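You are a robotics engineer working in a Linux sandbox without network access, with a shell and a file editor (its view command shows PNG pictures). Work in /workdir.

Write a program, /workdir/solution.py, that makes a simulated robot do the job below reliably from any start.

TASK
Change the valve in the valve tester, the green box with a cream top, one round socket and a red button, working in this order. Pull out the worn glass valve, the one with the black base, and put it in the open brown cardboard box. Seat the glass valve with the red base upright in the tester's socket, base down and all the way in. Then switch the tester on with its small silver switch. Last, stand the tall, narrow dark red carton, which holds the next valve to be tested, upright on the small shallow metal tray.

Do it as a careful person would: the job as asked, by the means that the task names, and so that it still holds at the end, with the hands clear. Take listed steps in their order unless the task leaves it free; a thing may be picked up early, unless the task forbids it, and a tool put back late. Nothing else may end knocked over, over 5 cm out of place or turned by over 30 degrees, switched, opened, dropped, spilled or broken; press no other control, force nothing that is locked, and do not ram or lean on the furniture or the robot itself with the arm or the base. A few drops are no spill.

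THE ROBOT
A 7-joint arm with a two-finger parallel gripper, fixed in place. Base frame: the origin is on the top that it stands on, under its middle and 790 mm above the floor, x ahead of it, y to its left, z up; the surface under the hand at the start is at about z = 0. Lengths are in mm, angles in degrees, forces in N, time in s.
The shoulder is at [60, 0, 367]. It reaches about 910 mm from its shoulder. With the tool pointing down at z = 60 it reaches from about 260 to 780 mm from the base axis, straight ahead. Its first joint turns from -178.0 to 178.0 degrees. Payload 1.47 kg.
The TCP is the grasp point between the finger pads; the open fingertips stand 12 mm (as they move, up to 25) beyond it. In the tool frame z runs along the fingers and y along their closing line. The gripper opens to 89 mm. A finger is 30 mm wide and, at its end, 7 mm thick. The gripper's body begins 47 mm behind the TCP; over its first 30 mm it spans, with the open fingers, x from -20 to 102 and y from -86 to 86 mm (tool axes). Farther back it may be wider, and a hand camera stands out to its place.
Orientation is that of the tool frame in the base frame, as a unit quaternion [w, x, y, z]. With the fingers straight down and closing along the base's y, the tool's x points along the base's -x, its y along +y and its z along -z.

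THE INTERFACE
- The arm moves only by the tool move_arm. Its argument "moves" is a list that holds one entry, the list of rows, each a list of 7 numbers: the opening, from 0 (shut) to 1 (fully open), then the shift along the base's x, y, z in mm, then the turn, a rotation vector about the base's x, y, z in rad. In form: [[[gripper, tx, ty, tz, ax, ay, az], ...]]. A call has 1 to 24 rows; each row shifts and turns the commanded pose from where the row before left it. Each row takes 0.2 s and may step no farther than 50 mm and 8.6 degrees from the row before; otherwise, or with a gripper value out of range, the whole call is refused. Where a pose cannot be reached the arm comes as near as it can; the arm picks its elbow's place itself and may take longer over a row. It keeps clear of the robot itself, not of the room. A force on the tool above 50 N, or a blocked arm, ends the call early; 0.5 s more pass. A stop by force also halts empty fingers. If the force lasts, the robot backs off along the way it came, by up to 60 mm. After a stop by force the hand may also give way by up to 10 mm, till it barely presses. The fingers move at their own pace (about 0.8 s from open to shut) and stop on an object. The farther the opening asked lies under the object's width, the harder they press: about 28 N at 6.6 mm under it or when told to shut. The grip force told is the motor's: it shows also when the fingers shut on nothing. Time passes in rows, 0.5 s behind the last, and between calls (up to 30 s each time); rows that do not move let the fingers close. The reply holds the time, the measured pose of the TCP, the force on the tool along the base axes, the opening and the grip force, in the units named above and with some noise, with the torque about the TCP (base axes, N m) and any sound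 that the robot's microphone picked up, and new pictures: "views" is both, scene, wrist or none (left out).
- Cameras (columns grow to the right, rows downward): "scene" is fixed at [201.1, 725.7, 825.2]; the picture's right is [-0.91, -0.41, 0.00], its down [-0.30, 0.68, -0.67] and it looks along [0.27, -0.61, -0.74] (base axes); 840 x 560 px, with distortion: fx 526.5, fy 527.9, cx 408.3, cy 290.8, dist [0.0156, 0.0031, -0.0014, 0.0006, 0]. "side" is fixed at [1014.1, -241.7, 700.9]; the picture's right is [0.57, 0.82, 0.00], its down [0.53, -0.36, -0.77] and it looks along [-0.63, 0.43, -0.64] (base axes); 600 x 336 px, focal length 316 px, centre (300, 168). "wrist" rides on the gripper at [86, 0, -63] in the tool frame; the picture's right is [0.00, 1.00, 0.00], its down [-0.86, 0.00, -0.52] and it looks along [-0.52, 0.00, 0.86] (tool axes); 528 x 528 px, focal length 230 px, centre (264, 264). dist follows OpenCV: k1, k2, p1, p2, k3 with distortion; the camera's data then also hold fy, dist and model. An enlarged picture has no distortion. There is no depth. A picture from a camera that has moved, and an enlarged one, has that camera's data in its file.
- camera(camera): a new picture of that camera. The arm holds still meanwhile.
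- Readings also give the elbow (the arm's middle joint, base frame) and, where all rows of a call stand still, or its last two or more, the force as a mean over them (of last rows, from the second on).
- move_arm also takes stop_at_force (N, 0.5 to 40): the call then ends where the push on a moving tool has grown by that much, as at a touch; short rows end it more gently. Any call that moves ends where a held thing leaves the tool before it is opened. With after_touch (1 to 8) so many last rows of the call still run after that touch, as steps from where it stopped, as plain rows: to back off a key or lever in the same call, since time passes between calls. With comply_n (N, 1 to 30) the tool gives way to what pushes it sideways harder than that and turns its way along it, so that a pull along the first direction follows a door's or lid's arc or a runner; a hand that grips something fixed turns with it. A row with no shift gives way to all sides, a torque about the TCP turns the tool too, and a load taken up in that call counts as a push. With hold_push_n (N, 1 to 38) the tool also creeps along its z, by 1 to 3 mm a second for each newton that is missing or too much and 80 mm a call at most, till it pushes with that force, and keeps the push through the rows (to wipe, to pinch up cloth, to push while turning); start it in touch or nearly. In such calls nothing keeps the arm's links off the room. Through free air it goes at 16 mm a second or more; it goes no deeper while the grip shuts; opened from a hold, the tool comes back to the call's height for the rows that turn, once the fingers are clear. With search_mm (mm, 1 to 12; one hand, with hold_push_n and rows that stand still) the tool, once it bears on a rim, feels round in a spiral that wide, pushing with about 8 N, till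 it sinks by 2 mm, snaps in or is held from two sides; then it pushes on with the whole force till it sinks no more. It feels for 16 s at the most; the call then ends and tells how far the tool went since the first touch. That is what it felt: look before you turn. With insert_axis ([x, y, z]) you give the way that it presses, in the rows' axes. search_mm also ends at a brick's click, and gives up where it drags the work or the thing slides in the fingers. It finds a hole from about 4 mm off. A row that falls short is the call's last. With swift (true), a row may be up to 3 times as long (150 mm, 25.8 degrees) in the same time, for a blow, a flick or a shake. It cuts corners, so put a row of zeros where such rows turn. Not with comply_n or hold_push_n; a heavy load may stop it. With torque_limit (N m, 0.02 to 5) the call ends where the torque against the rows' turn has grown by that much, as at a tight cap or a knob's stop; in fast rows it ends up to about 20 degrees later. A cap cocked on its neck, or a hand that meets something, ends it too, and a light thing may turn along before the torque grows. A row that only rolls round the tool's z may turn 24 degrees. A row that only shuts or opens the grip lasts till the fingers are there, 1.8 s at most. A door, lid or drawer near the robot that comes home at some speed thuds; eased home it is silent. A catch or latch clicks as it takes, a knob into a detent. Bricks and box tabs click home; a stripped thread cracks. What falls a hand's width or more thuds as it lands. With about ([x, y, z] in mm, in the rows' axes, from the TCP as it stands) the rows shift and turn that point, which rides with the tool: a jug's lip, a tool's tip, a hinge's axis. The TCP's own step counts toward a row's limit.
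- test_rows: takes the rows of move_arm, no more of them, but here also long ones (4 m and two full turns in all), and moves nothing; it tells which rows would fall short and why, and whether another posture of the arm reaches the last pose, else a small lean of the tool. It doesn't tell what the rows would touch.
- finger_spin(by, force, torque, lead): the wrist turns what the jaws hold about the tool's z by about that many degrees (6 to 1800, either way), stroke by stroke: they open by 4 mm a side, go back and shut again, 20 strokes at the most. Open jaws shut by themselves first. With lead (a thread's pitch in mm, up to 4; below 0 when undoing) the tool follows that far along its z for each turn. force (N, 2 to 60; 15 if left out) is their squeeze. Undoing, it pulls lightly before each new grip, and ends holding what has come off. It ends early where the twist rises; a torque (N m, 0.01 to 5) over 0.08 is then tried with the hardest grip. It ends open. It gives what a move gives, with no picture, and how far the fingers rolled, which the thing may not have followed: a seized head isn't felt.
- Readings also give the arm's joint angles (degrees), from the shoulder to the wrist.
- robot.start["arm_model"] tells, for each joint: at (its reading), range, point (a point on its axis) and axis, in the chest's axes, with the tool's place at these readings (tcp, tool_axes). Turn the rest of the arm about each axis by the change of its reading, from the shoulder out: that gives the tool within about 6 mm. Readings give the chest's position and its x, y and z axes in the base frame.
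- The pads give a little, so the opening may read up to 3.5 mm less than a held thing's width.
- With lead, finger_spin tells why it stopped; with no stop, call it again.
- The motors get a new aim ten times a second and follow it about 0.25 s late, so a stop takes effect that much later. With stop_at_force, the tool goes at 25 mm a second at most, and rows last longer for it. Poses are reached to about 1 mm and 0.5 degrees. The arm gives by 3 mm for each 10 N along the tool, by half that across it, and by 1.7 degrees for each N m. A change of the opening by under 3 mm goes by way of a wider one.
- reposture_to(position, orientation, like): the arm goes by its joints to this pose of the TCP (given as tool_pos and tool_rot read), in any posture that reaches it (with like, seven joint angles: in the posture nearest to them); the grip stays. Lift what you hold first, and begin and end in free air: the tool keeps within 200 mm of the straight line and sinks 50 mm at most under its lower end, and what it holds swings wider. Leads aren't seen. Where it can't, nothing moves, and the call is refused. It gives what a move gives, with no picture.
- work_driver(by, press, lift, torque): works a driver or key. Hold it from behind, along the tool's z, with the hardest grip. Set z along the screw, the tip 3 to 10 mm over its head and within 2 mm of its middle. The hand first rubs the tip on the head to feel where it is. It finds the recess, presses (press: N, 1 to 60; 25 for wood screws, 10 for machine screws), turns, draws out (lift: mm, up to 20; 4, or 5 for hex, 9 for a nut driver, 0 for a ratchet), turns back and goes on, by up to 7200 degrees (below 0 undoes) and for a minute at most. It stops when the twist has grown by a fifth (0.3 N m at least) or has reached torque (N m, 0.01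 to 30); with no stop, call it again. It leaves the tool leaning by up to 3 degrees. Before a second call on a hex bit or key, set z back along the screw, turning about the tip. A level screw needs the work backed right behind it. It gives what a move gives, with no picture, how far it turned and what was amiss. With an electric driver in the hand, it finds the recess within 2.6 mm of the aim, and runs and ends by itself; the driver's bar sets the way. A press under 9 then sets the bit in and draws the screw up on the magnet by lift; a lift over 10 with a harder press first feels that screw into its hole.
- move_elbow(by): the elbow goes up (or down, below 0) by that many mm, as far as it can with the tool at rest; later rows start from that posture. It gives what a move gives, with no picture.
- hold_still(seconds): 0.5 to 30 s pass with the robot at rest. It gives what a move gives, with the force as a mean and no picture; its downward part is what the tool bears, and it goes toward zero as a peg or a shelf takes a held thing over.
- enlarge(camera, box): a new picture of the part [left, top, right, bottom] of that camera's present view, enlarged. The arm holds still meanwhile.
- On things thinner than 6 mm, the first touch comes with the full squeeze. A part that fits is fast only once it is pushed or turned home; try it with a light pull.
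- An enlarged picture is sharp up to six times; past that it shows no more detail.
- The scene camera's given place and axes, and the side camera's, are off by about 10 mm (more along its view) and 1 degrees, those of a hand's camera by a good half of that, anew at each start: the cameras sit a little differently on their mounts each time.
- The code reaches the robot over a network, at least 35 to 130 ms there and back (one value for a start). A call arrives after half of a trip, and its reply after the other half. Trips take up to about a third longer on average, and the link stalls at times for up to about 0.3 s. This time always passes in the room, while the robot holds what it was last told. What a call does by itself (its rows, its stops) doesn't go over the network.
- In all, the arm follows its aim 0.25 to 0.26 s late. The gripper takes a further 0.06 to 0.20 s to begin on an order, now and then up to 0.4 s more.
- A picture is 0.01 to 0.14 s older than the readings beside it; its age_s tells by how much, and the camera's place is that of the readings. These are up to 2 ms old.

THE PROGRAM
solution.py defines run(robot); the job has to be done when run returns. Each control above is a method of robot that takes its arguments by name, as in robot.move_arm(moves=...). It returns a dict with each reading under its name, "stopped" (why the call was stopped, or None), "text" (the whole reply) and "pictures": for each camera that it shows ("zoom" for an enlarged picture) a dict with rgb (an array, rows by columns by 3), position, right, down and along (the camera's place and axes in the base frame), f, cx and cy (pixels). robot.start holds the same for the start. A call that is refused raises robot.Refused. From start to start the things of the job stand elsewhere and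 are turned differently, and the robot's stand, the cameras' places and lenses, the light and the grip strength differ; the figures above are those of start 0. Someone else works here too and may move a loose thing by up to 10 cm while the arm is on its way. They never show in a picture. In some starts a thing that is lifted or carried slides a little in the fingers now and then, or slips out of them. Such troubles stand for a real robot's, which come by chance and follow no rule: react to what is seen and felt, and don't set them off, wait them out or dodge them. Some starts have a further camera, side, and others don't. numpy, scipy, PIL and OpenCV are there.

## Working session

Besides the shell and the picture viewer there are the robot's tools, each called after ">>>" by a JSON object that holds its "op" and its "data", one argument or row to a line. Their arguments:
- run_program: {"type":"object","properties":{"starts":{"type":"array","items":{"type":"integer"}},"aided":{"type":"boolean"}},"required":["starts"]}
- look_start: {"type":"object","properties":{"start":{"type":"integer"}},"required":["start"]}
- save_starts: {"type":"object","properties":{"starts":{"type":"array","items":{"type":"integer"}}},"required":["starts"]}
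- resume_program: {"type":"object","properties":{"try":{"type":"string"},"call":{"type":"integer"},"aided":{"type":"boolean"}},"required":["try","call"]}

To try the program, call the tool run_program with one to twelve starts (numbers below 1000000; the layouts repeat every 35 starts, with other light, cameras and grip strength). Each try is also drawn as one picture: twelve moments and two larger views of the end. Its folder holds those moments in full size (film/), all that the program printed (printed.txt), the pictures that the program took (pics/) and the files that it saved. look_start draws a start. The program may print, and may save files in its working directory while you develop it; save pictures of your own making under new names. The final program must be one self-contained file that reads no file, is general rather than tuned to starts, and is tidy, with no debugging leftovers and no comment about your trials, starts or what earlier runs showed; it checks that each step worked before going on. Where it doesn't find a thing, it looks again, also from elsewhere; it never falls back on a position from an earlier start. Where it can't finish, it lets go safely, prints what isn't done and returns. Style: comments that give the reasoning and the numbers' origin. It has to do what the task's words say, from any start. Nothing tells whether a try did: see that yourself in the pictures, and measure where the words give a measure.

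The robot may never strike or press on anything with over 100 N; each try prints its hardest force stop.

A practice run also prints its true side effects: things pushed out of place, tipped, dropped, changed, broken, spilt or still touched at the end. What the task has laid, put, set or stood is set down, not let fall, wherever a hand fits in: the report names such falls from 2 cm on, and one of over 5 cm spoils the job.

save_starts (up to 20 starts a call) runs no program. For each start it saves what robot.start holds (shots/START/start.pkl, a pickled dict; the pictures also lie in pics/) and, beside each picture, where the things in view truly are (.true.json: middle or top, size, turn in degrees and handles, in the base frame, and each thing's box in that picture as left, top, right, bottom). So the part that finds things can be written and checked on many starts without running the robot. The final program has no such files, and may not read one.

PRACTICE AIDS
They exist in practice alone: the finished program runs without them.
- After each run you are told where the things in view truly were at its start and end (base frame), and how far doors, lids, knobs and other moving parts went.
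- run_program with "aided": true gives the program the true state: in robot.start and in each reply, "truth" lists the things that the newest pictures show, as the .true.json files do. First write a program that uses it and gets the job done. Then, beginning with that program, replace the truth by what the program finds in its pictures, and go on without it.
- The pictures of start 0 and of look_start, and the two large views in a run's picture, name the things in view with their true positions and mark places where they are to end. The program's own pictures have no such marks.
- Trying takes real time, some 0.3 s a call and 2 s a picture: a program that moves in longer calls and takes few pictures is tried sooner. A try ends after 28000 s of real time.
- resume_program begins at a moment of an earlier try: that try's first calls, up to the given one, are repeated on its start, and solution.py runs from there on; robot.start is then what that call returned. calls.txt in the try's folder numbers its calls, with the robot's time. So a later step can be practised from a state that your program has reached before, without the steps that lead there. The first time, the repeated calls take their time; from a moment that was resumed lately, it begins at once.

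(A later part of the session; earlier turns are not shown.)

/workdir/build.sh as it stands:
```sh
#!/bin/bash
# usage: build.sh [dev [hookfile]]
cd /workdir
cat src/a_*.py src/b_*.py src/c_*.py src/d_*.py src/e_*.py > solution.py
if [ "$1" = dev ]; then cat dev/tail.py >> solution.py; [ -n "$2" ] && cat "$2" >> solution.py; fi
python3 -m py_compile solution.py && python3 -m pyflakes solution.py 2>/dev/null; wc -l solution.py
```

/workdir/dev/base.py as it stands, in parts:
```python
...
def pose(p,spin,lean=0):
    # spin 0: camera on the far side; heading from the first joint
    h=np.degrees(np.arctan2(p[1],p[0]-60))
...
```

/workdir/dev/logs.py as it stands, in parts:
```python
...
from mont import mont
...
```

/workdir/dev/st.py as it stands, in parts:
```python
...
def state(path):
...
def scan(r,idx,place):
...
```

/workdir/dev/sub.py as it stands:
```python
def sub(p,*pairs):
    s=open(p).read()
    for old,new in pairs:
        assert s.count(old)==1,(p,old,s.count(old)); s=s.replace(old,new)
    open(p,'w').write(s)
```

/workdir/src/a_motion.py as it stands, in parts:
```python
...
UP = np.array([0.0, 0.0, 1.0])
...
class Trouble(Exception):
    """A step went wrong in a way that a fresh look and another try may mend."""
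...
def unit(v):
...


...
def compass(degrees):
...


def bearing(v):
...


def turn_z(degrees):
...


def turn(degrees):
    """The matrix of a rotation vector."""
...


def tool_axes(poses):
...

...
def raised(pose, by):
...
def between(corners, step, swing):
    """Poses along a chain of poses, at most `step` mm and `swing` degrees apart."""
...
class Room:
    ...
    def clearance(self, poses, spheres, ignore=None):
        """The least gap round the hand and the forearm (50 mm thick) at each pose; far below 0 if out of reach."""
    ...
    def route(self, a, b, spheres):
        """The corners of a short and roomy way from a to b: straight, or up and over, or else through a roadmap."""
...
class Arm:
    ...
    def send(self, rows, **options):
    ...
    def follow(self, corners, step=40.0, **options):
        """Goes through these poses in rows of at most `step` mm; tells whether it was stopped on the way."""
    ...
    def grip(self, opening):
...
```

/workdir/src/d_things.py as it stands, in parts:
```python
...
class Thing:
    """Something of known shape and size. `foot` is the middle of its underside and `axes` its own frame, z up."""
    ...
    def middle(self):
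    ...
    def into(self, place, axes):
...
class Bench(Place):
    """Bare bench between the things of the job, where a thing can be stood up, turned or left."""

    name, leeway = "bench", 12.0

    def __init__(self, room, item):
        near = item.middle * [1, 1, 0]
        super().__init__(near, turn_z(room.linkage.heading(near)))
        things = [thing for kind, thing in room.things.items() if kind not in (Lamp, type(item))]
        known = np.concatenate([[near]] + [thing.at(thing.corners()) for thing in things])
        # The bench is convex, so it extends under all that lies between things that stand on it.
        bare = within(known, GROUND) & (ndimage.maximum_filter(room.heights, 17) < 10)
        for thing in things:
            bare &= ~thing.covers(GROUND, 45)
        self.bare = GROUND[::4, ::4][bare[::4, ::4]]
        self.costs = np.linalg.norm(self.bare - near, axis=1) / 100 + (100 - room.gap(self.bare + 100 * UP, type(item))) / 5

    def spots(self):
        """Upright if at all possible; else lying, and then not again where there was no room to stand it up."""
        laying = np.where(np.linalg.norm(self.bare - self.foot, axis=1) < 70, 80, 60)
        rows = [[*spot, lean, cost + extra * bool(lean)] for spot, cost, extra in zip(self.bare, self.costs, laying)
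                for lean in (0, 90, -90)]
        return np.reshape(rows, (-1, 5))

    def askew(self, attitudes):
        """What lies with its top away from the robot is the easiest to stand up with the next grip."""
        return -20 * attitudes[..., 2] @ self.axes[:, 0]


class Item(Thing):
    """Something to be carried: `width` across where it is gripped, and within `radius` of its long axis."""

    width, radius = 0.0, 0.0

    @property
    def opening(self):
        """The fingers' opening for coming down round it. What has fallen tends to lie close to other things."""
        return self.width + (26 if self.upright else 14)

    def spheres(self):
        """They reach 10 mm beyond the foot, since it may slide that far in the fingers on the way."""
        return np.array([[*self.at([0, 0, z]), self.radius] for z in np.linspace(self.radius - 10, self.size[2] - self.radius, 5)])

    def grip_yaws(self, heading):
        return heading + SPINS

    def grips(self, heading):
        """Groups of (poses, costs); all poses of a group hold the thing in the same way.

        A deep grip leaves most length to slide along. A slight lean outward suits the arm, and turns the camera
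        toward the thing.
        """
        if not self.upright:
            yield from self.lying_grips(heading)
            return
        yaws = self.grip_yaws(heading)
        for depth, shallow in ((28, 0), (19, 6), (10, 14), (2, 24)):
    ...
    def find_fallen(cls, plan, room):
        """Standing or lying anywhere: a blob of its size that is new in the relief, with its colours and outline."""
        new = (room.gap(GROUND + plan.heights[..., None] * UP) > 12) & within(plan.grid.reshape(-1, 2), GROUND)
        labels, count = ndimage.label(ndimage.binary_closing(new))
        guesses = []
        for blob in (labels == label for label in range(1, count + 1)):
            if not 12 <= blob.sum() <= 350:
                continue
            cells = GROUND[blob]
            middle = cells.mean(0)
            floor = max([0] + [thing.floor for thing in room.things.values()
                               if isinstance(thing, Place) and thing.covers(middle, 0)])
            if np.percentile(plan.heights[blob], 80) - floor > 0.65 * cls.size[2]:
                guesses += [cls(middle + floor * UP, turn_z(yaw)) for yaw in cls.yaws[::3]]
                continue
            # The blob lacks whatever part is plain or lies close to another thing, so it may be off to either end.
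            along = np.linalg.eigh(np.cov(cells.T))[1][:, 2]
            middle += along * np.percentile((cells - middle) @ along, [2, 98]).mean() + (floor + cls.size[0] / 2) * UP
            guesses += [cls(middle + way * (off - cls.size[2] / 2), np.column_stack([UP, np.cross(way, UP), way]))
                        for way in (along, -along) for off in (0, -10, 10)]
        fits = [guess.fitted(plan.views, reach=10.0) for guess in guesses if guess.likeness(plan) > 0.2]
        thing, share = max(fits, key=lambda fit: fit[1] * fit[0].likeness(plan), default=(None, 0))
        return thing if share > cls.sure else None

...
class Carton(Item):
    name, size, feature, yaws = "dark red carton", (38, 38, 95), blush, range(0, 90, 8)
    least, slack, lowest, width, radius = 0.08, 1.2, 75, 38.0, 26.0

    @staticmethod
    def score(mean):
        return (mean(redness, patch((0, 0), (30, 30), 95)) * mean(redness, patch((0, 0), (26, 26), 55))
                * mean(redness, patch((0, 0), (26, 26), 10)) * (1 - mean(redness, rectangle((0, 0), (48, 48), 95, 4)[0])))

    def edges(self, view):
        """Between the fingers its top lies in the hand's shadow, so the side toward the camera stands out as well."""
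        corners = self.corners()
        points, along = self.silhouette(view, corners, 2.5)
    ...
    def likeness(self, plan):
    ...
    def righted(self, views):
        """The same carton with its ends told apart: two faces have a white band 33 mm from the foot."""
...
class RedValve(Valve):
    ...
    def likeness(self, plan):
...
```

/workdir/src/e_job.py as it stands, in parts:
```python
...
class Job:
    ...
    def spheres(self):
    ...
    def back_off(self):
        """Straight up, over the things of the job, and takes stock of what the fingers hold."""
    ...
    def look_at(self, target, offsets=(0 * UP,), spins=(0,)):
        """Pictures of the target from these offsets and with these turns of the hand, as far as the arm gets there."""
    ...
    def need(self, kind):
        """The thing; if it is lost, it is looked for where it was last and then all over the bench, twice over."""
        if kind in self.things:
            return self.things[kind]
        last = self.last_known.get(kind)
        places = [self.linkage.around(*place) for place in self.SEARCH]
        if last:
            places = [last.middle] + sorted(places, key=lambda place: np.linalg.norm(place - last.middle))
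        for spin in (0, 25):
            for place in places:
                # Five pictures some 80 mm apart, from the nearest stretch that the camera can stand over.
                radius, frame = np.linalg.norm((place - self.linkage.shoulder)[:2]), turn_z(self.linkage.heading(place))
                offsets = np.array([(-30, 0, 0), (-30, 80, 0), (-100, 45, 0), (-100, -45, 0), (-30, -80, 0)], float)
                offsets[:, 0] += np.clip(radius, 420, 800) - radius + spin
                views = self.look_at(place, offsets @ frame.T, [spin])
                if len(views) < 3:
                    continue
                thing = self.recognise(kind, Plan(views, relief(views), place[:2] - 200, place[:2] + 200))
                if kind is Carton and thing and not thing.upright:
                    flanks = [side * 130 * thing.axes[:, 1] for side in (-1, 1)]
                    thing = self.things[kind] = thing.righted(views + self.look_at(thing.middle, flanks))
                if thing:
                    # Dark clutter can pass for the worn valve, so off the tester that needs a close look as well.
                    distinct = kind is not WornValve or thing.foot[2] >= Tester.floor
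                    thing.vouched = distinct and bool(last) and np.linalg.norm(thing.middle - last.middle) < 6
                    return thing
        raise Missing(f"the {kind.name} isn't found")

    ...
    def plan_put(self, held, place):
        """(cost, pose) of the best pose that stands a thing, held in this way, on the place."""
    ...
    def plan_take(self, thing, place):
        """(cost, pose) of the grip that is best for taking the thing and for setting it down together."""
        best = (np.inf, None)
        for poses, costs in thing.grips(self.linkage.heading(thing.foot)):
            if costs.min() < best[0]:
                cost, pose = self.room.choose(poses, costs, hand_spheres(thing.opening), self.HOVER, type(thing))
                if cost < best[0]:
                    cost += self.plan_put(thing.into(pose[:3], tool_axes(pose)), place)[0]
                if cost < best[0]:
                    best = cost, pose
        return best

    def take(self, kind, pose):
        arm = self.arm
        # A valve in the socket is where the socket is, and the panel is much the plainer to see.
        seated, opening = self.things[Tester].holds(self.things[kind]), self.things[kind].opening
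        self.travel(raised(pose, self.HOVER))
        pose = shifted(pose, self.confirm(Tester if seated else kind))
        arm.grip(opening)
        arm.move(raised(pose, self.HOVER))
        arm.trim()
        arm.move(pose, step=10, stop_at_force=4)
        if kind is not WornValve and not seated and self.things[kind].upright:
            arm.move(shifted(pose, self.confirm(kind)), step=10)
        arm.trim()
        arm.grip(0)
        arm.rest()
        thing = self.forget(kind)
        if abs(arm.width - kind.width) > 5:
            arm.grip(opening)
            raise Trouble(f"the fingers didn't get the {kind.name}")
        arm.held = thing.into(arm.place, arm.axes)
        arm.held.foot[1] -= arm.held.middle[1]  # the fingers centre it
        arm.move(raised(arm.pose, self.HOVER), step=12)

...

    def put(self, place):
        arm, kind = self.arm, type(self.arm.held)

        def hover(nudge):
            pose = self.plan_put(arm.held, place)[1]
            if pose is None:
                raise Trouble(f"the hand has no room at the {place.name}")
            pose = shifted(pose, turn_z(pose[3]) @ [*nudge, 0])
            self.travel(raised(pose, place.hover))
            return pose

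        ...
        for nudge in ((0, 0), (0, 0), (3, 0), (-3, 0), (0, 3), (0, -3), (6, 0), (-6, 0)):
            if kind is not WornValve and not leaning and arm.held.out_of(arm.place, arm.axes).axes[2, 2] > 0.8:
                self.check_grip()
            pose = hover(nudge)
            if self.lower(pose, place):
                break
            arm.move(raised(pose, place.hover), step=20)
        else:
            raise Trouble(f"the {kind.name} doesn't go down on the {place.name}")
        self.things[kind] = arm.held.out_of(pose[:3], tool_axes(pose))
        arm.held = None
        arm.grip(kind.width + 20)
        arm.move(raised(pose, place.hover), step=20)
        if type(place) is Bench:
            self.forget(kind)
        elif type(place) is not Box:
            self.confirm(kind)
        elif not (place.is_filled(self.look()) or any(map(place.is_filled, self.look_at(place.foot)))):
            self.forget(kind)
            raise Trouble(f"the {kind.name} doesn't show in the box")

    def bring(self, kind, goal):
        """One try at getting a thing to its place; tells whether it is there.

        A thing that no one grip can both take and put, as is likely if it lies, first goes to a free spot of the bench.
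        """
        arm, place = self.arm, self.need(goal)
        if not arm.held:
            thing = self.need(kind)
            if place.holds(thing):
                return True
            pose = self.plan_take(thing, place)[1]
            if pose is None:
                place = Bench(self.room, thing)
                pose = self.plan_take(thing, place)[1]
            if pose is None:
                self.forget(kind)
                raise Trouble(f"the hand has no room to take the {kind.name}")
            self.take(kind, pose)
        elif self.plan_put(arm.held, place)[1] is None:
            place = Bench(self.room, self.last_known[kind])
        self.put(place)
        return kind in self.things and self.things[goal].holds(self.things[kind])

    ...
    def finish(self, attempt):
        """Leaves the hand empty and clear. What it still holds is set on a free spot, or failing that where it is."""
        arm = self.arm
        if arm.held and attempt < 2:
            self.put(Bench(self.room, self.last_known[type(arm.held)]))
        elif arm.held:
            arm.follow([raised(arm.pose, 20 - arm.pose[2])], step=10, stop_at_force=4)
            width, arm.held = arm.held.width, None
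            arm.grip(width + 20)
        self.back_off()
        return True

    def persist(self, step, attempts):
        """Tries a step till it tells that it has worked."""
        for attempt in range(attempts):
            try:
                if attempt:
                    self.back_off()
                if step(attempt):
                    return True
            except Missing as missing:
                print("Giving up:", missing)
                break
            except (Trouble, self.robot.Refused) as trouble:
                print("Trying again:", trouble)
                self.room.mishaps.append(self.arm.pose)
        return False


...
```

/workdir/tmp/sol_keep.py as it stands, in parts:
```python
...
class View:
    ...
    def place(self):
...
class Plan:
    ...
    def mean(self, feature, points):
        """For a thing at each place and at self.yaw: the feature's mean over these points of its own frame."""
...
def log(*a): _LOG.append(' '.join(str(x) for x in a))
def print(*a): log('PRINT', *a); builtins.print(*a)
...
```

```bash
cd /workdir; python3 - <<'E'
import sys; sys.path.insert(0,'dev')
from sub import sub
sub('src/d_things.py',
('''    width, radius = 0.0, 0.0

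    @property
    def opening(self):
        """The fingers' opening for coming down round it. What has fallen tends to lie close to other things."""
        return self.width + (26 if self.upright else 14)
''','''    width, radius = 0.0, 0.0
    slopes, fallen_play = (0,), None  # how steeply it may lie propped on something, and how freely it is then fitted

    @property
    def opening(self):
        """The fingers' opening for coming down round it. What has fallen tends to lie close to other things."""
        if self.upright:
            return self.width + 26
        return self.width * np.abs(unit(np.cross(UP, self.axes[:, 2])) @ self.axes).sum() + 14

    def gripped(self, place, axes):
        """In the axes of a tool that has shut on it there; the fingers centre it and turn it square."""
        held = self.into(place, axes)
        across, along = np.array([0, 1, 0]), unit(held.axes[:, 2] * [1, 0, 1])
        return type(self)(held.middle * [1, 0, 1] - along * self.size[2] / 2,
                          np.column_stack([np.cross(across, along), across, along]))
'''),
('''                guesses += [cls(middle + floor * UP, turn_z(yaw)) for yaw in cls.yaws[::3]]
                continue
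''','''                guesses += [cls(middle + floor * UP, turn_z(yaw)) for yaw in cls.yaws[::3]]
'''),
('''            middle += along * np.percentile((cells - middle) @ along, [2, 98]).mean() + (floor + cls.size[0] / 2) * UP
            guesses += [cls(middle + way * (off - cls.size[2] / 2), np.column_stack([UP, np.cross(way, UP), way]))
                        for way in (along, -along) for off in (0, -10, 10)]
        fits = [guess.fitted(plan.views, reach=10.0) for guess in guesses if guess.likeness(plan) > 0.2]
''','''            middle += along * np.percentile((cells - middle) @ along, [2, 98]).mean() + floor * UP
            for way in (along, -along):
                for slope in cls.slopes:
                    axes = np.column_stack([UP, np.cross(way, UP), way]) @ turn([0, slope, 0])
                    foot = middle + (np.abs(axes[2]) @ cls.size * UP - cls.size[2] * axes[:, 2]) / 2
                    guesses += [cls(foot + off * way, axes) for off in (0, -10, 10)]
        fits = [guess.fitted(plan.views, None if guess.upright else cls.fallen_play, reach=10.0)
                for guess in guesses if guess.likeness(plan) > 0.2]
'''),
('''    least, slack, lowest, width, radius = 0.08, 1.2, 75, 38.0, 26.0
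''','''    least, slack, lowest, width, radius = 0.08, 1.2, 75, 38.0, 26.0
    slopes, fallen_play = (0, 20, 45), (8, 8, 6, 10, 10, 10)
'''),
('''    name, leeway = "bench", 12.0
''','''    name, leeway = "bench", np.inf  # it has no rim, so any touch will do
'''))
sub('src/e_job.py',
('''        arm.held = thing.into(arm.place, arm.axes)
        arm.held.foot[1] -= arm.held.middle[1]  # the fingers centre it
''','''        arm.held = thing.gripped(arm.place, arm.axes)
'''),
('''self.plan_put(thing.into(pose[:3], tool_axes(pose)), place)[0]''','''self.plan_put(thing.gripped(pose[:3], tool_axes(pose)), place)[0]'''))
E
./build.sh; cat > dev/t_fallen.py <<'E'
"""every search round of logged carton drops through find_fallen"""
from st import *
import re
def rounds(path):
    out=[]; last=None
    for l in open(path+'/trace.txt'):
        m=re.match(r'\[(\d+)-\d+ .*recognise\((\w+), Plan\)',l)
        if m and m[2]=='Carton' and int(m[1])>100: out.append(int(m[1]))
    return out
for p in sys.argv[1:]:
    r,job=state('../runs/'+p); L=r.L; job.last_known[Carton]=job.things.pop(Carton); job.things.pop(RedValve,None); job.things.pop(WornValve,None)
    prev=0
    for end in rounds('../runs/'+p)[:int(os.environ.get('N',4))]:
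        idx=[v.i for v in r.V if prev<=v.i<end and L[v.i][3]=='look_at' and v.i>end-16][-5:]; prev=end
        tr=[t for i in idx for t in L[i][2].get('truth',[]) if t['name']=='boxed power valve']
        if not tr: print(p,end,'not in view'); continue
        c=np.array(tr[0]['centre']); plan=scan(r,idx,c); t0=time.time()
        shares=[]; ft=Thing.fitted
        def fitted(s,*a,**k): x=ft(s,*a,**k); shares.append(x[1]); return x
        Thing.fitted=fitted; th=Carton.find_fallen(plan,job.room); Thing.fitted=ft
        print(p,end,len(idx),'true',c,tr[0]['tilt'],'->',None if th is None else (np.round(th.middle-c,1),round(np.degrees(np.arccos(th.righted(plan.views).axes[2,2]))),round(th.opening)),'n %d best %.2f t %.0f'%(len(shares),max(shares+[0]),time.time()-t0),flush=True)
E
cd dev; nproc; (python3 t_fallen.py 019_start81 019_start140 017_start11 > ../tmp/o1 2>&1 &  python3 t_fallen.py 016_start46 019_start11 019_start46 019_start48 > ../tmp/o2 2>&1 & python3 t_fallen.py 019_start151 017_start105 017_start13 017_start46 016_start105 > ../tmp/o3 2>&1; wait); cat ../tmp/o1 ../tmp/o2 ../tmp/o3
```

```text
1606 solution.py
2
019_start81 129 5 true [558.  81.  46.] 49 -> (array([ 0.3,  0.2, -0.4]), 48, 52) n 30 best 0.99 t 15
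019_start81 135 3 true [558.  81.  46.] 49 -> (array([ 0.1, -0.1, -0.3]), 48, 52) n 58 best 0.81 t 18
019_start81 145 5 true [558.  81.  46.] 49 -> (array([ 0.2, -0. , -0.1]), 48, 52) n 31 best 0.97 t 15
019_start81 155 5 true [558.  81.  46.] 49 -> (array([0.4, 0.5, 0.1]), 49, 52) n 22 best 0.89 t 11
019_start140 120 5 true [645. 114.  28.] 79 -> (array([0.3, 0.7, 0.8]), 77, 52) n 26 best 0.88 t 8
019_start140 130 5 true [645. 114.  28.] 79 -> (array([0.1, 0.6, 0.4]), 78, 53) n 27 best 0.89 t 10
019_start140 136 3 true [645. 114.  28.] 79 -> None n 0 best 0.00 t 0
019_start140 146 5 true [645. 114.  28.] 79 -> (array([ 0.6, -0.1, -0.8]), 80, 53) n 17 best 0.96 t 9
017_start11 124 5 true [590. 129.  25.] 90 -> (array([-3.4, -1. ,  0.2]), 90, 58) n 26 best 0.75 t 14
Traceback (most recent call last):
  File "/workdir/dev/t_fallen.py", line 11, in <module>
    r,job=state('../runs/'+p); L=r.L; job.last_known[Carton]=job.things.pop(Carton); job.things.pop(RedValve,None); job.things.pop(WornValve,None)
          ~~~~~^^^^^^^^^^^^^^
  File "/workdir/dev/st.py", line 7, in state
    r=setup(path); job=Job(Fake(r.L[0][2])); job.mount=r.mount; f=f'/workdir/tmp/st_{r.name}.pkl'
  File "/workdir/dev/t_grip.py", line 11, in setup
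    t=Tester([*r.panel[:2],0],turn_z(r.panel[2])); t=t.calibrated(sv[:12]); t.calibrated(sv[:12]+r.views('look_from','look_at')[:3]); np.save(f,r.mount.fix)
                                                     ~~~~~~~~~~~~^^^^^^^^^
  File "/workdir/src/d_things.py", line 191, in calibrated
    raise Trouble("the valve tester isn't seen well")
pv.Trouble: the valve tester isn't seen well
019_start151 125 5 true [523.  26.  19.] 90 -> (array([-0.6, -1.2,  0.9]), 90, 54) n 18 best 0.81 t 8
019_start151 160 5 true [562. 221.  19.] 90 -> (array([0.3, 3.3, 1.3]), 87, 60) n 18 best 0.82 t 9
017_start105 119 5 true [582. 155.  19.] 90 -> (array([1.1, 0.5, 0.3]), 89, 54) n 28 best 0.83 t 16
017_start13 122 5 true [586.  85.  19.] 90 -> (array([-0.5,  0. ,  0.8]), 91, 52) n 26 best 0.84 t 11
017_start13 151 5 true [521. 261.  19.] 90 -> (array([ 0. , -0.2,  0.2]), 89, 52) n 18 best 0.91 t 8
017_start13 189 5 true [455. 283.  48.] 0 -> (array([-0.5,  0.2, -0.5]), 0, 64) n 22 best 0.88 t 10
Traceback (most recent call last):
  File "/workdir/dev/t_fallen.py", line 11, in <module>
    r,job=state('../runs/'+p); L=r.L; job.last_known[Carton]=job.things.pop(Carton); job.things.pop(RedValve,None); job.things.pop(WornValve,None)
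          ~~~~~^^^^^^^^^^^^^^
  File "/workdir/dev/st.py", line 7, in state
    r=setup(path); job=Job(Fake(r.L[0][2])); job.mount=r.mount; f=f'/workdir/tmp/st_{r.name}.pkl'
  File "/workdir/dev/t_grip.py", line 11, in setup
    t=Tester([*r.panel[:2],0],turn_z(r.panel[2])); t=t.calibrated(sv[:12]); t.calibrated(sv[:12]+r.views('look_from','look_at')[:3]); np.save(f,r.mount.fix)
                                                     ~~~~~~~~~~~~^^^^^^^^^
  File "/workdir/src/d_things.py", line 191, in calibrated
    raise Trouble("the valve tester isn't seen well")
pv.Trouble: the valve tester isn't seen well
```

```bash
cd /workdir; grep -n "panel" dev/pv.py | head; python3 - <<'E'
import sys; sys.path.insert(0,'dev')
from sub import sub
sub('src/e_job.py',
('''                    flanks = [side * 130 * thing.axes[:, 1] for side in (-1, 1)]
                    thing = self.things[kind] = thing.righted(views + self.look_at(thing.middle, flanks))
''','''                    # Its flanks show how it is rolled and which end is its top.
                    views += self.look_at(thing.middle, [130 * compass(bearing(thing.axes[:, 2]) + a) for a in (-90, 90)])
                    thing = self.things[kind] = thing.fitted(views, kind.fallen_play)[0].righted(views)
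'''),
('''    def put(self, place):
        arm, kind''','''    def put(self, place):
        """Sets the held thing down and checks on it; tells whether it went down there."""
        arm, kind'''),
('''            raise Trouble(f"the {kind.name} doesn't go down on the {place.name}")
''','''            return False
'''),
('''            raise Trouble(f"the {kind.name} doesn't show in the box")
''','''            raise Trouble(f"the {kind.name} doesn't show in the box")
        return True
'''),
('''        self.put(place)
        return kind in''','''        if not self.put(place):
            # It can't be sitting in the fingers as it seems to, so it is set aside and taken anew.
            self.put(Bench(self.room, self.last_known[kind]))
        return kind in'''),
('''            self.put(Bench(self.room, self.last_known[type(arm.held)]))
        elif arm.held:''','''            self.put(Bench(self.room, self.last_known[type(arm.held)]))
        elif arm.held:'''),
('''        self.back_off()
        return True

    def persist''','''        self.back_off()
        return not arm.held

    def persist'''))
E
cat > dev/hook_drop.py <<'E'
def HOOK(rb):
    import zlib
    rng=np.random.default_rng(zlib.crc32(np.asarray(rb.start['pictures']['wrist']['rgb']).tobytes())+SALT)
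    which=(KINDS[rng.integers(len(KINDS))],rng.choice([0,0,rng.uniform(0,1)]),rng.choice([-1,1])*rng.uniform(10,28))
    log('HOOK',which); put=Job.put; done=[]
    def put2(self,place):
        arm=self.arm
        if type(arm.held) is which[0] and not done:
            done.append(1); pose=raised(self.plan_put(arm.held,place)[1],place.hover)
            P=between([arm.pose]+self.room.route(arm.pose,pose,self.spheres()),30,7); P=list(P[:int(which[1]*len(P))])
            p=(P[-1] if P else arm.pose).copy(); p[4]+=which[2]
            if self.room.clearance(p[None],self.spheres())[0]<5: p[4]-=2*which[2]
            if self.room.clearance(p[None],self.spheres())[0]<5: p[4]+=which[2]
            arm.follow(P+[p]); arm.opening=60; h=arm.held; arm.held=None; arm.send([[0]*6]); arm.held=h; arm.grip(0)
        return put(self,place)
    Job.put=put2
SALT=1; KINDS=[Carton]
E
./build.sh dev dev/hook_drop.py
```

```text
22:        so=s.truth['socket']['c']; s.panel=np.array([*(so+turn_z(-135)@[-30,-25,0])[:2],-135.])
1698 solution.py
```

>>> {"op": "run_program", "data": {
  "starts": [11,81,140,143,147,150,154,157],
  "aided": true
}}

```text
start 11: the program ran to its end; ended at 325 s after 161 calls; force stops 0; side effects: none; picture: runs/020_start11/film.png
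truly, at the start (base frame, mm): power valve middle [732.0, -53.0, 105.0], turned -45.0 degrees; mailing carton middle [397.0, 440.0, 50.0], turned -83.0 degrees; power valve middle [565.0, 297.0, 41.0], turned -151.0 degrees; valve tester socket top [732.0, -53.0, 63.0], turned -135.0 degrees; valve tester power switch middle [753.0, 68.0, 72.0], turned to -0.0 degrees (shut 0.0, open 50.0); boxed power valve middle [559.0, 75.0, 48.0], turned -60.0 degrees; parts tray middle [667.0, 130.0, 7.0], turned -53.0 degrees; metronome pendulum catch middle [446.0, 148.0, 202.0], turned to -0.0 degrees (shut 0.0, open 70.0); metronome pendulum middle [440.0, 154.0, 131.0], turned to 0.0 degrees (shut -28.0, open 28.0)
truly, at the end (base frame, mm): power valve middle [400.0, 436.0, 47.0], turned 45.0 degrees; mailing carton middle [397.0, 440.0, 50.0], turned -83.0 degrees; power valve middle [735.0, -52.0, 105.0], turned 147.0 degrees; valve tester socket top [732.0, -53.0, 63.0], turned -135.0 degrees; valve tester power switch middle [753.0, 68.0, 72.0], turned to 0.1 degrees (shut 0.0, open 50.0); boxed power valve middle [667.0, 129.0, 50.0], turned 132.0 degrees; parts tray middle [667.0, 130.0, 7.0], turned -53.0 degrees; valve tester test button middle [714.0, 36.0, 63.0], slid to -0.0 (shut 0.0, open 2.0); battery meter test button middle [724.0, 229.0, 29.0], slid to -0.0 (shut 0.0, open 2.0); battery meter middle [764.0, 227.0, 22.0], turned -135.0 degrees; valve tester middle [735.0, -14.0, 39.0], turned -135.0 degrees; metronome pendulum catch middle [446.0, 148.0, 202.0], turned to -0.0 degrees (shut 0.0, open 70.0); radio microphone pack middle [650.0, 290.0, 28.0], turned -135.0 degrees; metronome middle [471.0, 123.0, 105.0], turned -135.0 degrees; metronome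 pendulum middle [440.0, 154.0, 131.0], turned to 0.0 degrees (shut -28.0, open 28.0); radio microphone pack middle [700.0, 340.0, 28.0], turned -135.0 degrees
truly, parts that move: valve tester power switch turns from 0 (shut) to 50 (open) degrees: -0 at the start, -0 to 50 on the way, 0.1 at the end; metronome pendulum catch turns from 0 (shut) to 70 (open) degrees: -0 at the start, -0 to -0 on the way, -0 at the end; metronome pendulum turns from -28 (shut) to 28 (open) degrees: 0 at the start, 0 to 0 on the way, 0 at the end; metronome winding key turns from 0 (shut) to 360 (open) degrees: -0 at the start, -0 to -0 on the way, -0 at the end; soldering station power switch turns from 0 (shut) to 50 (open) degrees: -0 at the start, -0 to -0 on the way, -0 at the end; soldering station heat knob turns from 0 (shut) to 270 (open) degrees: 0 at the start, 0 to 0 on the way, 0 at the end; valve tester test button slides from 0 (shut) to 2 (open) mm: -0 at the start, -0 to -0 on the way, -0 at the end; battery meter test button slides from 0 (shut) to 2 (open) mm: -0 at the start, -0 to -0 on the way, -0 at the end
Trying again: the dark red carton slipped out of the fingers
All steps are done.

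start 81: the program ran to its end; ended at 300 s after 147 calls; force stops 0; side effects: none; picture: runs/020_start81/film.png
truly, at the start (base frame, mm): power valve middle [732.0, -53.0, 105.0], turned -45.0 degrees; mailing carton middle [397.0, 440.0, 50.0], turned -83.0 degrees; power valve middle [565.0, 297.0, 41.0], turned -151.0 degrees; valve tester socket top [732.0, -53.0, 63.0], turned -135.0 degrees; valve tester power switch middle [753.0, 68.0, 72.0], turned to -0.0 degrees (shut 0.0, open 50.0); boxed power valve middle [559.0, 75.0, 48.0], turned -60.0 degrees; parts tray middle [667.0, 130.0, 7.0], turned -53.0 degrees; metronome pendulum catch middle [446.0, 148.0, 202.0], turned to -0.0 degrees (shut 0.0, open 70.0); metronome pendulum middle [440.0, 154.0, 131.0], turned to 0.0 degrees (shut -28.0, open 28.0); metronome middle [471.0, 123.0, 105.0], turned -135.0 degrees; radio microphone pack middle [597.0, 343.0, 28.0], turned -135.0 degrees; radio microphone pack middle [647.0, 393.0, 28.0], turned -135.0 degrees; radio microphone pack middle [650.0, 290.0, 28.0], turned -135.0 degrees
truly, at the end (base frame, mm): power valve middle [399.0, 436.0, 47.0], turned 51.0 degrees; mailing carton middle [397.0, 440.0, 50.0], turned -83.0 degrees; power valve middle [732.0, -53.0, 105.0], turned 145.0 degrees; valve tester socket top [732.0, -53.0, 63.0], turned -135.0 degrees; valve tester power switch middle [760.0, 60.0, 72.0], turned to 50.0 degrees (shut 0.0, open 50.0); boxed power valve middle [665.0, 130.0, 50.0], turned -57.0 degrees; parts tray middle [667.0, 130.0, 7.0], turned -53.0 degrees; valve tester test button middle [714.0, 36.0, 63.0], slid to -0.0 (shut 0.0, open 2.0); battery meter test button middle [724.0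, 229.0, 29.0], slid to -0.0 (shut 0.0, open 2.0); metronome pendulum catch middle [446.0, 148.0, 202.0], turned to -0.0 degrees (shut 0.0, open 70.0); valve tester middle [735.0, -14.0, 39.0], turned -135.0 degrees; metronome middle [471.0, 123.0, 105.0], turned -135.0 degrees; metronome pendulum middle [440.0, 154.0, 131.0], turned to 0.0 degrees (shut -28.0, open 28.0); battery meter middle [764.0, 227.0, 22.0], turned -135.0 degrees; radio microphone pack middle [650.0, 290.0, 28.0], turned -135.0 degrees; radio microphone pack middle [700.0, 340.0, 28.0], turned -135.0 degrees
truly, parts that move: valve tester power switch turns from 0 (shut) to 50 (open) degrees: -0 at the start, -0 to 50 on the way, 50 at the end; metronome pendulum catch turns from 0 (shut) to 70 (open) degrees: -0 at the start, -0 to -0 on the way, -0 at the end; metronome pendulum turns from -28 (shut) to 28 (open) degrees: 0 at the start, 0 to 0 on the way, 0 at the end; metronome winding key turns from 0 (shut) to 360 (open) degrees: -0 at the start, -0 to -0 on the way, -0 at the end; soldering station power switch turns from 0 (shut) to 50 (open) degrees: -0 at the start, -0 to -0 on the way, -0 at the end; soldering station heat knob turns from 0 (shut) to 270 (open) degrees: 0 at the start, 0 to 0 on the way, 0 at the end; valve tester test button slides from 0 (shut) to 2 (open) mm: -0 at the start, -0 to -0 on the way, -0 at the end; battery meter test button slides from 0 (shut) to 2 (open) mm: -0 at the start, -0 to -0 on the way, -0 at the end
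Trying again: the dark red carton slipped out of the fingers
All steps are done.

start 140: the program ran to its end; ended at 354 s after 183 calls; force stops 0; side effects: none; picture: runs/020_start140/film.png
truly, at the start (base frame, mm): power valve middle [732.0, -53.0, 105.0], turned -45.0 degrees; mailing carton middle [406.0, 449.0, 50.0], turned -66.0 degrees; power valve middle [515.0, 224.0, 41.0], turned -153.0 degrees; valve tester socket top [732.0, -53.0, 63.0], turned -135.0 degrees; valve tester power switch middle [753.0, 68.0, 72.0], turned to -0.0 degrees (shut 0.0, open 50.0); boxed power valve middle [625.0, 99.0, 48.0], turned 45.0 degrees; parts tray middle [691.0, 161.0, 7.0], turned -42.0 degrees; metronome pendulum catch middle [446.0, 148.0, 202.0], turned to -0.0 degrees (shut 0.0, open 70.0); metronome pendulum middle [440.0, 154.0, 131.0], turned to 0.0 degrees (shut -28.0, open 28.0); soldering iron middle [412.0, 13.0, 43.0], turned -135.0 degrees; soldering station power switch middle [577.0, -155.0, 64.0], turned to -0.0 degrees (shut 0.0, open 50.0); soldering station heat knob middle [527.0, -209.0, 62.0], turned to 0.0 degrees (shut 0.0, open 270.0); metronome middle [471.0, 123.0, 105.0], turned -135.0 degrees; metronome winding key middle [424.0, 71.0, 40.0], turned to -0.0 degrees (shut 0.0, open 360.0); solder wire dispenser middle [371.0, -102.0, 31.0], turned -135.0 degrees; jack plug with its wire hooked on middle [235.0, -128.0, 88.0], turned -135.0 degrees
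truly, at the end (base frame, mm): power valve middle [408.0, 446.0, 47.0], turned 46.0 degrees; mailing carton middle [406.0, 449.0, 50.0], turned -66.0 degrees; power valve middle [731.0, -54.0, 105.0], turned 46.0 degrees; valve tester socket top [732.0, -53.0, 63.0], turned -135.0 degrees; valve tester power switch middle [760.0, 60.0, 72.0], turned to 50.0 degrees (shut 0.0, open 50.0); boxed power valve middle [692.0, 162.0, 50.0], turned 44.0 degrees; parts tray middle [691.0, 161.0, 7.0], turned -42.0 degrees; battery meter test button middle [724.0, 229.0, 29.0], slid to -0.0 (shut 0.0, open 2.0); valve tester test button middle [714.0, 36.0, 63.0], slid to -0.0 (shut 0.0, open 2.0); battery meter middle [764.0, 227.0, 22.0], turned -135.0 degrees; radio microphone pack middle [650.0, 290.0, 28.0], turned -135.0 degrees; radio microphone pack middle [700.0, 340.0, 28.0], turned -135.0 degrees; valve tester middle [735.0, -14.0, 39.0], turned -135.0 degrees; metronome pendulum catch middle [446.0, 148.0, 202.0], turned to -0.0 degrees (shut 0.0, open 70.0); metronome middle [471.0, 123.0, 105.0], turned -135.0 degrees; metronome pendulum middle [440.0, 154.0, 131.0], turned to -0.0 degrees (shut -28.0, open 28.0)
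truly, parts that move: valve tester power switch turns from 0 (shut) to 50 (open) degrees: -0 at the start, -0 to 50 on the way, 50 at the end; metronome pendulum catch turns from 0 (shut) to 70 (open) degrees: -0 at the start, -0 to -0 on the way, -0 at the end; metronome pendulum turns from -28 (shut) to 28 (open) degrees: 0 at the start, 0 to 0 on the way, -0 at the end; soldering station power switch turns from 0 (shut) to 50 (open) degrees: -0 at the start, -0 to -0 on the way, -0 at the end; soldering station heat knob turns from 0 (shut) to 270 (open) degrees: 0 at the start, 0 to 0 on the way, 0 at the end; metronome winding key turns from 0 (shut) to 360 (open) degrees: -0 at the start, -0 to -0 on the way, -0 at the end; valve tester test button slides from 0 (shut) to 2 (open) mm: -0 at the start, -0 to -0 on the way, -0 at the end; battery meter test button slides from 0 (shut) to 2 (open) mm: -0 at the start, -0 to -0 on the way, -0 at the end
Trying again: the dark red carton slipped out of the fingers
All steps are done.

start 143: the program ran to its end; ended at 310 s after 149 calls; force stops 0; side effects: none; picture: runs/020_start143/film.png
truly, at the start (base frame, mm): power valve middle [732.0, -53.0, 105.0], turned -45.0 degrees; mailing carton middle [627.0, 653.0, 50.0], turned 163.0 degrees; power valve middle [515.0, 23.0, 41.0], turned 69.0 degrees; valve tester socket top [732.0, -53.0, 63.0], turned -135.0 degrees; valve tester power switch middle [753.0, 68.0, 72.0], turned to -0.0 degrees (shut 0.0, open 50.0); boxed power valve middle [421.0, 234.0, 48.0], turned 66.0 degrees; parts tray middle [642.0, 149.0, 7.0], turned 15.0 degrees; metronome pendulum catch middle [446.0, 148.0, 202.0], turned to -0.0 degrees (shut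 0.0, open 70.0); metronome pendulum middle [440.0, 154.0, 131.0], turned to 0.0 degrees (shut -28.0, open 28.0)
truly, at the end (base frame, mm): power valve middle [594.0, 637.0, 47.0], turned 19.0 degrees; mailing carton middle [627.0, 653.0, 50.0], turned 163.0 degrees; power valve middle [734.0, -54.0, 105.0], turned 41.0 degrees; valve tester socket top [732.0, -53.0, 63.0], turned -135.0 degrees; valve tester power switch middle [760.0, 60.0, 72.0], turned to 49.7 degrees (shut 0.0, open 50.0); boxed power valve middle [654.0, 153.0, 50.0], turned 44.0 degrees; parts tray middle [642.0, 149.0, 7.0], turned 15.0 degrees; valve tester test button middle [714.0, 36.0, 63.0], slid to -0.0 (shut 0.0, open 2.0); metronome pendulum catch middle [446.0, 148.0, 202.0], turned to -0.0 degrees (shut 0.0, open 70.0); battery meter test button middle [724.0, 229.0, 29.0], slid to -0.0 (shut 0.0, open 2.0); metronome pendulum middle [440.0, 154.0, 131.0], turned to 0.0 degrees (shut -28.0, open 28.0); metronome middle [471.0, 123.0, 105.0], turned -135.0 degrees; radio microphone pack middle [650.0, 290.0, 28.0], turned -135.0 degrees; battery meter middle [764.0, 227.0, 22.0], turned -135.0 degrees; valve tester middle [735.0, -14.0, 39.0], turned -135.0 degrees; radio microphone pack middle [597.0, 343.0, 28.0], turned -135.0 degrees
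truly, parts that move: valve tester power switch turns from 0 (shut) to 50 (open) degrees: -0 at the start, -0 to 50 on the way, 49.7 at the end; metronome pendulum catch turns from 0 (shut) to 70 (open) degrees: -0 at the start, -0 to -0 on the way, -0 at the end; metronome pendulum turns from -28 (shut) to 28 (open) degrees: 0 at the start, 0 to 0 on the way, 0 at the end; metronome winding key turns from 0 (shut) to 360 (open) degrees: -0 at the start, -0 to -0 on the way, -0 at the end; soldering station power switch turns from 0 (shut) to 50 (open) degrees: -0 at the start, -0 to -0 on the way, -0 at the end; soldering station heat knob turns from 0 (shut) to 270 (open) degrees: 0 at the start, 0 to 0 on the way, 0 at the end; valve tester test button slides from 0 (shut) to 2 (open) mm: -0 at the start, -0 to -0 on the way, -0 at the end; battery meter test button slides from 0 (shut) to 2 (open) mm: -0 at the start, -0 to -0 on the way, -0 at the end
Trying again: the dark red carton slipped out of the fingers
All steps are done.

start 147: the program ran to its end; ended at 414 s after 200 calls; force stops 0; side effects: none; picture: runs/020_start147/film.png
truly, at the start (base frame, mm): power valve middle [732.0, -53.0, 105.0], turned -45.0 degrees; mailing carton middle [494.0, 497.0, 50.0], turned 67.0 degrees; power valve middle [377.0, 304.0, 41.0], turned 58.0 degrees; valve tester socket top [732.0, -53.0, 63.0], turned -135.0 degrees; valve tester power switch middle [753.0, 68.0, 72.0], turned to -0.0 degrees (shut 0.0, open 50.0); boxed power valve middle [476.0, 246.0, 48.0], turned 126.0 degrees; parts tray middle [563.0, 212.0, 7.0], turned 57.0 degrees; metronome pendulum catch middle [446.0, 148.0, 202.0], turned to -0.0 degrees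 (shut 0.0, open 70.0); metronome pendulum middle [440.0, 154.0, 131.0], turned to 0.0 degrees (shut -28.0, open 28.0); metronome middle [471.0, 123.0, 105.0], turned -135.0 degrees; radio microphone pack middle [597.0, 343.0, 28.0], turned -135.0 degrees
truly, at the end (base frame, mm): power valve middle [493.0, 490.0, 47.0], turned 28.0 degrees; mailing carton middle [494.0, 497.0, 50.0], turned 67.0 degrees; power valve middle [733.0, -54.0, 105.0], turned 10.0 degrees; valve tester socket top [732.0, -53.0, 63.0], turned -135.0 degrees; valve tester power switch middle [760.0, 60.0, 72.0], turned to 50.0 degrees (shut 0.0, open 50.0); boxed power valve middle [562.0, 211.0, 50.0], turned 143.0 degrees; parts tray middle [563.0, 212.0, 7.0], turned 57.0 degrees; metronome pendulum catch middle [446.0, 148.0, 202.0], turned to -0.0 degrees (shut 0.0, open 70.0); metronome middle [471.0, 123.0, 105.0], turned -135.0 degrees; radio microphone pack middle [650.0, 290.0, 28.0], turned -135.0 degrees; radio microphone pack middle [597.0, 343.0, 28.0], turned -135.0 degrees; battery meter test button middle [724.0, 229.0, 29.0], slid to -0.0 (shut 0.0, open 2.0); radio microphone pack middle [700.0, 340.0, 28.0], turned -135.0 degrees; metronome winding key middle [424.0, 71.0, 40.0], turned to 0.0 degrees (shut 0.0, open 360.0); radio microphone pack middle [647.0, 393.0, 28.0], turned -135.0 degrees; valve tester test button middle [714.0, 36.0, 63.0], slid to -0.0 (shut 0.0, open 2.0)
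truly, parts that move: valve tester power switch turns from 0 (shut) to 50 (open) degrees: -0 at the start, -0 to 50 on the way, 50 at the end; metronome pendulum catch turns from 0 (shut) to 70 (open) degrees: -0 at the start, -0 to -0 on the way, -0 at the end; metronome pendulum turns from -28 (shut) to 28 (open) degrees: 0 at the start, 0 to 0 on the way, -0 at the end; metronome winding key turns from 0 (shut) to 360 (open) degrees: -0 at the start, -0 to -0 on the way, 0 at the end; soldering station power switch turns from 0 (shut) to 50 (open) degrees: -0 at the start, -0 to -0 on the way, -0 at the end; soldering station heat knob turns from 0 (shut) to 270 (open) degrees: 0 at the start, 0 to 0 on the way, 0 at the end; valve tester test button slides from 0 (shut) to 2 (open) mm: -0 at the start, -0 to -0 on the way, -0 at the end; battery meter test button slides from 0 (shut) to 2 (open) mm: -0 at the start, -0 to -0 on the way, -0 at the end
Trying again: the dark red carton slipped out of the fingers
Trying again: the metal tray is no longer where it was
All steps are done.

start 150: the program ran to its end; ended at 305 s after 152 calls; force stops 0; side effects: none; picture: runs/020_start150/film.png
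truly, at the start (base frame, mm): power valve middle [732.0, -53.0, 105.0], turned -45.0 degrees; mailing carton middle [359.0, 431.0, 50.0], turned -33.0 degrees; power valve middle [455.0, 268.0, 41.0], turned 163.0 degrees; valve tester socket top [732.0, -53.0, 63.0], turned -135.0 degrees; valve tester power switch middle [753.0, 68.0, 72.0], turned to -0.0 degrees (shut 0.0, open 50.0); boxed power valve middle [646.0, 75.0, 48.0], turned 114.0 degrees; parts tray middle [691.0, 161.0, 7.0], turned -42.0 degrees; metronome pendulum catch middle [446.0, 148.0, 202.0], turned to -0.0 degrees (shut 0.0, open 70.0); metronome pendulum middle [440.0, 154.0, 131.0], turned to 0.0 degrees (shut -28.0, open 28.0); metronome middle [471.0, 123.0, 105.0], turned -135.0 degrees
truly, at the end (base frame, mm): power valve middle [364.0, 432.0, 47.0], turned 49.0 degrees; mailing carton middle [359.0, 431.0, 50.0], turned -33.0 degrees; power valve middle [734.0, -53.0, 105.0], turned -176.0 degrees; valve tester socket top [732.0, -53.0, 63.0], turned -135.0 degrees; valve tester power switch middle [760.0, 60.0, 72.0], turned to 50.0 degrees (shut 0.0, open 50.0); boxed power valve middle [692.0, 162.0, 50.0], turned -136.0 degrees; parts tray middle [691.0, 161.0, 7.0], turned -42.0 degrees; battery meter test button middle [724.0, 229.0, 29.0], slid to -0.0 (shut 0.0, open 2.0); valve tester test button middle [714.0, 36.0, 63.0], slid to -0.0 (shut 0.0, open 2.0); radio microphone pack middle [650.0, 290.0, 28.0], turned -135.0 degrees; battery meter middle [764.0, 227.0, 22.0], turned -135.0 degrees; radio microphone pack middle [700.0, 340.0, 28.0], turned -135.0 degrees; metronome pendulum catch middle [446.0, 148.0, 202.0], turned to -0.0 degrees (shut 0.0, open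 70.0); radio microphone pack middle [597.0, 343.0, 28.0], turned -135.0 degrees; metronome pendulum middle [440.0, 154.0, 131.0], turned to 0.0 degrees (shut -28.0, open 28.0); metronome middle [471.0, 123.0, 105.0], turned -135.0 degrees
truly, parts that move: valve tester power switch turns from 0 (shut) to 50 (open) degrees: -0 at the start, -0 to 50 on the way, 50 at the end; metronome pendulum catch turns from 0 (shut) to 70 (open) degrees: -0 at the start, -0 to -0 on the way, -0 at the end; metronome pendulum turns from -28 (shut) to 28 (open) degrees: 0 at the start, 0 to 0 on the way, 0 at the end; metronome winding key turns from 0 (shut) to 360 (open) degrees: -0 at the start, -0 to -0 on the way, -0 at the end; soldering station heat knob turns from 0 (shut) to 270 (open) degrees: 0 at the start, 0 to 0 on the way, 0 at the end; spring vice sprung jaw slides from 0 (shut) to 16 (open) mm: 0.5 at the start, 0.5 to 0.5 on the way, 0.5 at the end; soldering station power switch turns from 0 (shut) to 50 (open) degrees: -0 at the start, -0 to -0 on the way, -0 at the end; valve tester test button slides from 0 (shut) to 2 (open) mm: -0 at the start, -0 to -0 on the way, -0 at the end
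Trying again: the dark red carton slipped out of the fingers
All steps are done.

start 154: the program ran to its end; ended at 270 s after 150 calls; force stops 0; side effects: none; picture: runs/020_start154/film.png
truly, at the start (base frame, mm): power valve middle [732.0, -53.0, 105.0], turned -45.0 degrees; mailing carton middle [503.0, 521.0, 50.0], turned -122.0 degrees; power valve middle [532.0, 38.0, 41.0], turned 120.0 degrees; valve tester socket top [732.0, -53.0, 63.0], turned -135.0 degrees; valve tester power switch middle [753.0, 68.0, 72.0], turned to -0.0 degrees (shut 0.0, open 50.0); boxed power valve middle [435.0, 299.0, 48.0], turned 48.0 degrees; parts tray middle [667.0, 161.0, 7.0], turned -152.0 degrees; metronome pendulum catch middle [446.0, 148.0, 202.0], turned to -0.0 degrees (shut 0.0, open 70.0); metronome pendulum middle [440.0, 154.0, 131.0], turned to 0.0 degrees (shut -28.0, open 28.0); metronome middle [471.0, 123.0, 105.0], turned -135.0 degrees; metronome winding key middle [424.0, 71.0, 40.0], turned to -0.0 degrees (shut 0.0, open 360.0); soldering iron middle [412.0, 13.0, 43.0], turned -135.0 degrees; jack plug with its wire hooked on middle [235.0, -128.0, 88.0], turned -135.0 degrees; solder wire dispenser middle [371.0, -102.0, 31.0], turned -135.0 degrees; spring vice sprung jaw middle [218.0, -135.0, 77.0], slid to 0.5 (shut 0.0, open 16.0); radio microphone pack middle [597.0, 343.0, 28.0], turned -135.0 degrees
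truly, at the end (base frame, mm): power valve middle [504.0, 517.0, 47.0], turned 9.0 degrees; mailing carton middle [503.0, 521.0, 50.0], turned -122.0 degrees; power valve middle [734.0, -52.0, 105.0], turned 131.0 degrees; valve tester socket top [732.0, -53.0, 63.0], turned -135.0 degrees; valve tester power switch middle [760.0, 60.0, 72.0], turned to 50.0 degrees (shut 0.0, open 50.0); boxed power valve middle [668.0, 161.0, 50.0], turned 115.0 degrees; parts tray middle [667.0, 161.0, 7.0], turned -152.0 degrees; battery meter test button middle [724.0, 229.0, 29.0], slid to -0.0 (shut 0.0, open 2.0); valve tester test button middle [714.0, 36.0, 63.0], slid to -0.0 (shut 0.0, open 2.0); radio microphone pack middle [650.0, 290.0, 28.0], turned -135.0 degrees; battery meter middle [764.0, 227.0, 22.0], turned -135.0 degrees; metronome pendulum catch middle [446.0, 148.0, 202.0], turned to -0.0 degrees (shut 0.0, open 70.0); metronome pendulum middle [440.0, 154.0, 131.0], turned to 0.0 degrees (shut -28.0, open 28.0); metronome middle [471.0, 123.0, 105.0], turned -135.0 degrees; radio microphone pack middle [700.0, 340.0, 28.0], turned -135.0 degrees; valve tester middle [735.0, -14.0, 39.0], turned -135.0 degrees
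truly, parts that move: valve tester power switch turns from 0 (shut) to 50 (open) degrees: -0 at the start, -0 to 50 on the way, 50 at the end; metronome pendulum catch turns from 0 (shut) to 70 (open) degrees: -0 at the start, -0 to -0 on the way, -0 at the end; metronome pendulum turns from -28 (shut) to 28 (open) degrees: 0 at the start, 0 to 0 on the way, 0 at the end; metronome winding key turns from 0 (shut) to 360 (open) degrees: -0 at the start, -0 to -0 on the way, -0 at the end; spring vice sprung jaw slides from 0 (shut) to 16 (open) mm: 0.5 at the start, 0.5 to 0.5 on the way, 0.5 at the end; soldering station power switch turns from 0 (shut) to 50 (open) degrees: -0 at the start, -0 to -0 on the way, -0 at the end; soldering station heat knob turns from 0 (shut) to 270 (open) degrees: 0 at the start, 0 to 0 on the way, 0 at the end; valve tester test button slides from 0 (shut) to 2 (open) mm: -0 at the start, -0 to -0 on the way, -0 at the end
Trying again: the dark red carton slipped out of the fingers
All steps are done.

start 157: the program ran to its end; ended at 492 s after 248 calls; force stops 0; side effects: none; picture: runs/020_start157/film.png
truly, at the start (base frame, mm): power valve middle [732.0, -13.0, 101.0], turned -39.0 degrees; mailing carton middle [461.0, 409.0, 50.0], turned 40.0 degrees; power valve middle [372.0, 195.0, 41.0], turned -34.0 degrees; valve tester socket top [732.0, -53.0, 63.0], turned -135.0 degrees; valve tester power switch middle [753.0, 68.0, 72.0], turned to -0.0 degrees (shut 0.0, open 50.0); boxed power valve middle [631.0, 61.0, 48.0], turned -36.0 degrees; parts tray middle [691.0, 161.0, 7.0], turned -42.0 degrees; metronome pendulum catch middle [446.0, 148.0, 202.0], turned to -0.0 degrees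 (shut 0.0, open 70.0); metronome pendulum middle [440.0, 154.0, 131.0], turned to 0.0 degrees (shut -28.0, open 28.0); metronome middle [471.0, 123.0, 105.0], turned -135.0 degrees; metronome winding key middle [424.0, 71.0, 40.0], turned to -0.0 degrees (shut 0.0, open 360.0); radio microphone pack middle [597.0, 343.0, 28.0], turned -135.0 degrees; radio microphone pack middle [650.0, 290.0, 28.0], turned -135.0 degrees; radio microphone pack middle [647.0, 393.0, 28.0], turned -135.0 degrees; soldering iron middle [412.0, 13.0, 43.0], turned -135.0 degrees; radio microphone pack middle [700.0, 340.0, 28.0], turned -135.0 degrees
truly, at the end (base frame, mm): power valve middle [446.0, 416.0, 47.0], turned -31.0 degrees; mailing carton middle [461.0, 409.0, 50.0], turned 40.0 degrees; power valve middle [733.0, -53.0, 105.0], turned -65.0 degrees; valve tester socket top [732.0, -53.0, 63.0], turned -135.0 degrees; valve tester power switch middle [760.0, 60.0, 72.0], turned to 50.0 degrees (shut 0.0, open 50.0); boxed power valve middle [688.0, 156.0, 50.0], turned -136.0 degrees; parts tray middle [691.0, 161.0, 7.0], turned -42.0 degrees; battery meter test button middle [724.0, 229.0, 29.0], slid to -0.0 (shut 0.0, open 2.0); valve tester test button middle [714.0, 36.0, 63.0], slid to -0.0 (shut 0.0, open 2.0); battery meter middle [764.0, 227.0, 22.0], turned -135.0 degrees; radio microphone pack middle [650.0, 290.0, 28.0], turned -135.0 degrees; valve tester middle [735.0, -14.0, 39.0], turned -135.0 degrees; radio microphone pack middle [700.0, 340.0, 28.0], turned -135.0 degrees; metronome pendulum catch middle [446.0, 148.0, 202.0], turned to -0.0 degrees (shut 0.0, open 70.0); metronome middle [471.0, 123.0, 105.0], turned -135.0 degrees; radio microphone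 pack middle [597.0, 343.0, 28.0], turned -135.0 degrees
truly, parts that move: valve tester power switch turns from 0 (shut) to 50 (open) degrees: -0 at the start, -0 to 50 on the way, 50 at the end; metronome pendulum catch turns from 0 (shut) to 70 (open) degrees: -0 at the start, -0 to -0 on the way, -0 at the end; metronome pendulum turns from -28 (shut) to 28 (open) degrees: 0 at the start, 0 to 0 on the way, 0 at the end; metronome winding key turns from 0 (shut) to 360 (open) degrees: -0 at the start, -0 to -0 on the way, -0 at the end; soldering station power switch turns from 0 (shut) to 50 (open) degrees: -0 at the start, -0 to -0 on the way, -0 at the end; soldering station heat knob turns from 0 (shut) to 270 (open) degrees: 0 at the start, 0 to 0 on the way, 0 at the end; spring vice sprung jaw slides from 0 (shut) to 16 (open) mm: 0.5 at the start, 0.5 to 0.5 on the way, 0.5 at the end; valve tester test button slides from 0 (shut) to 2 (open) mm: -0 at the start, -0 to -0 on the way, -0 at the end
Trying again: the dark red carton is no longer where it was
Trying again: the arm falls short of its aim
Trying again: the dark red carton slipped out of the fingers
Trying again: the dark red carton is no longer where it was
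All steps are done.
```

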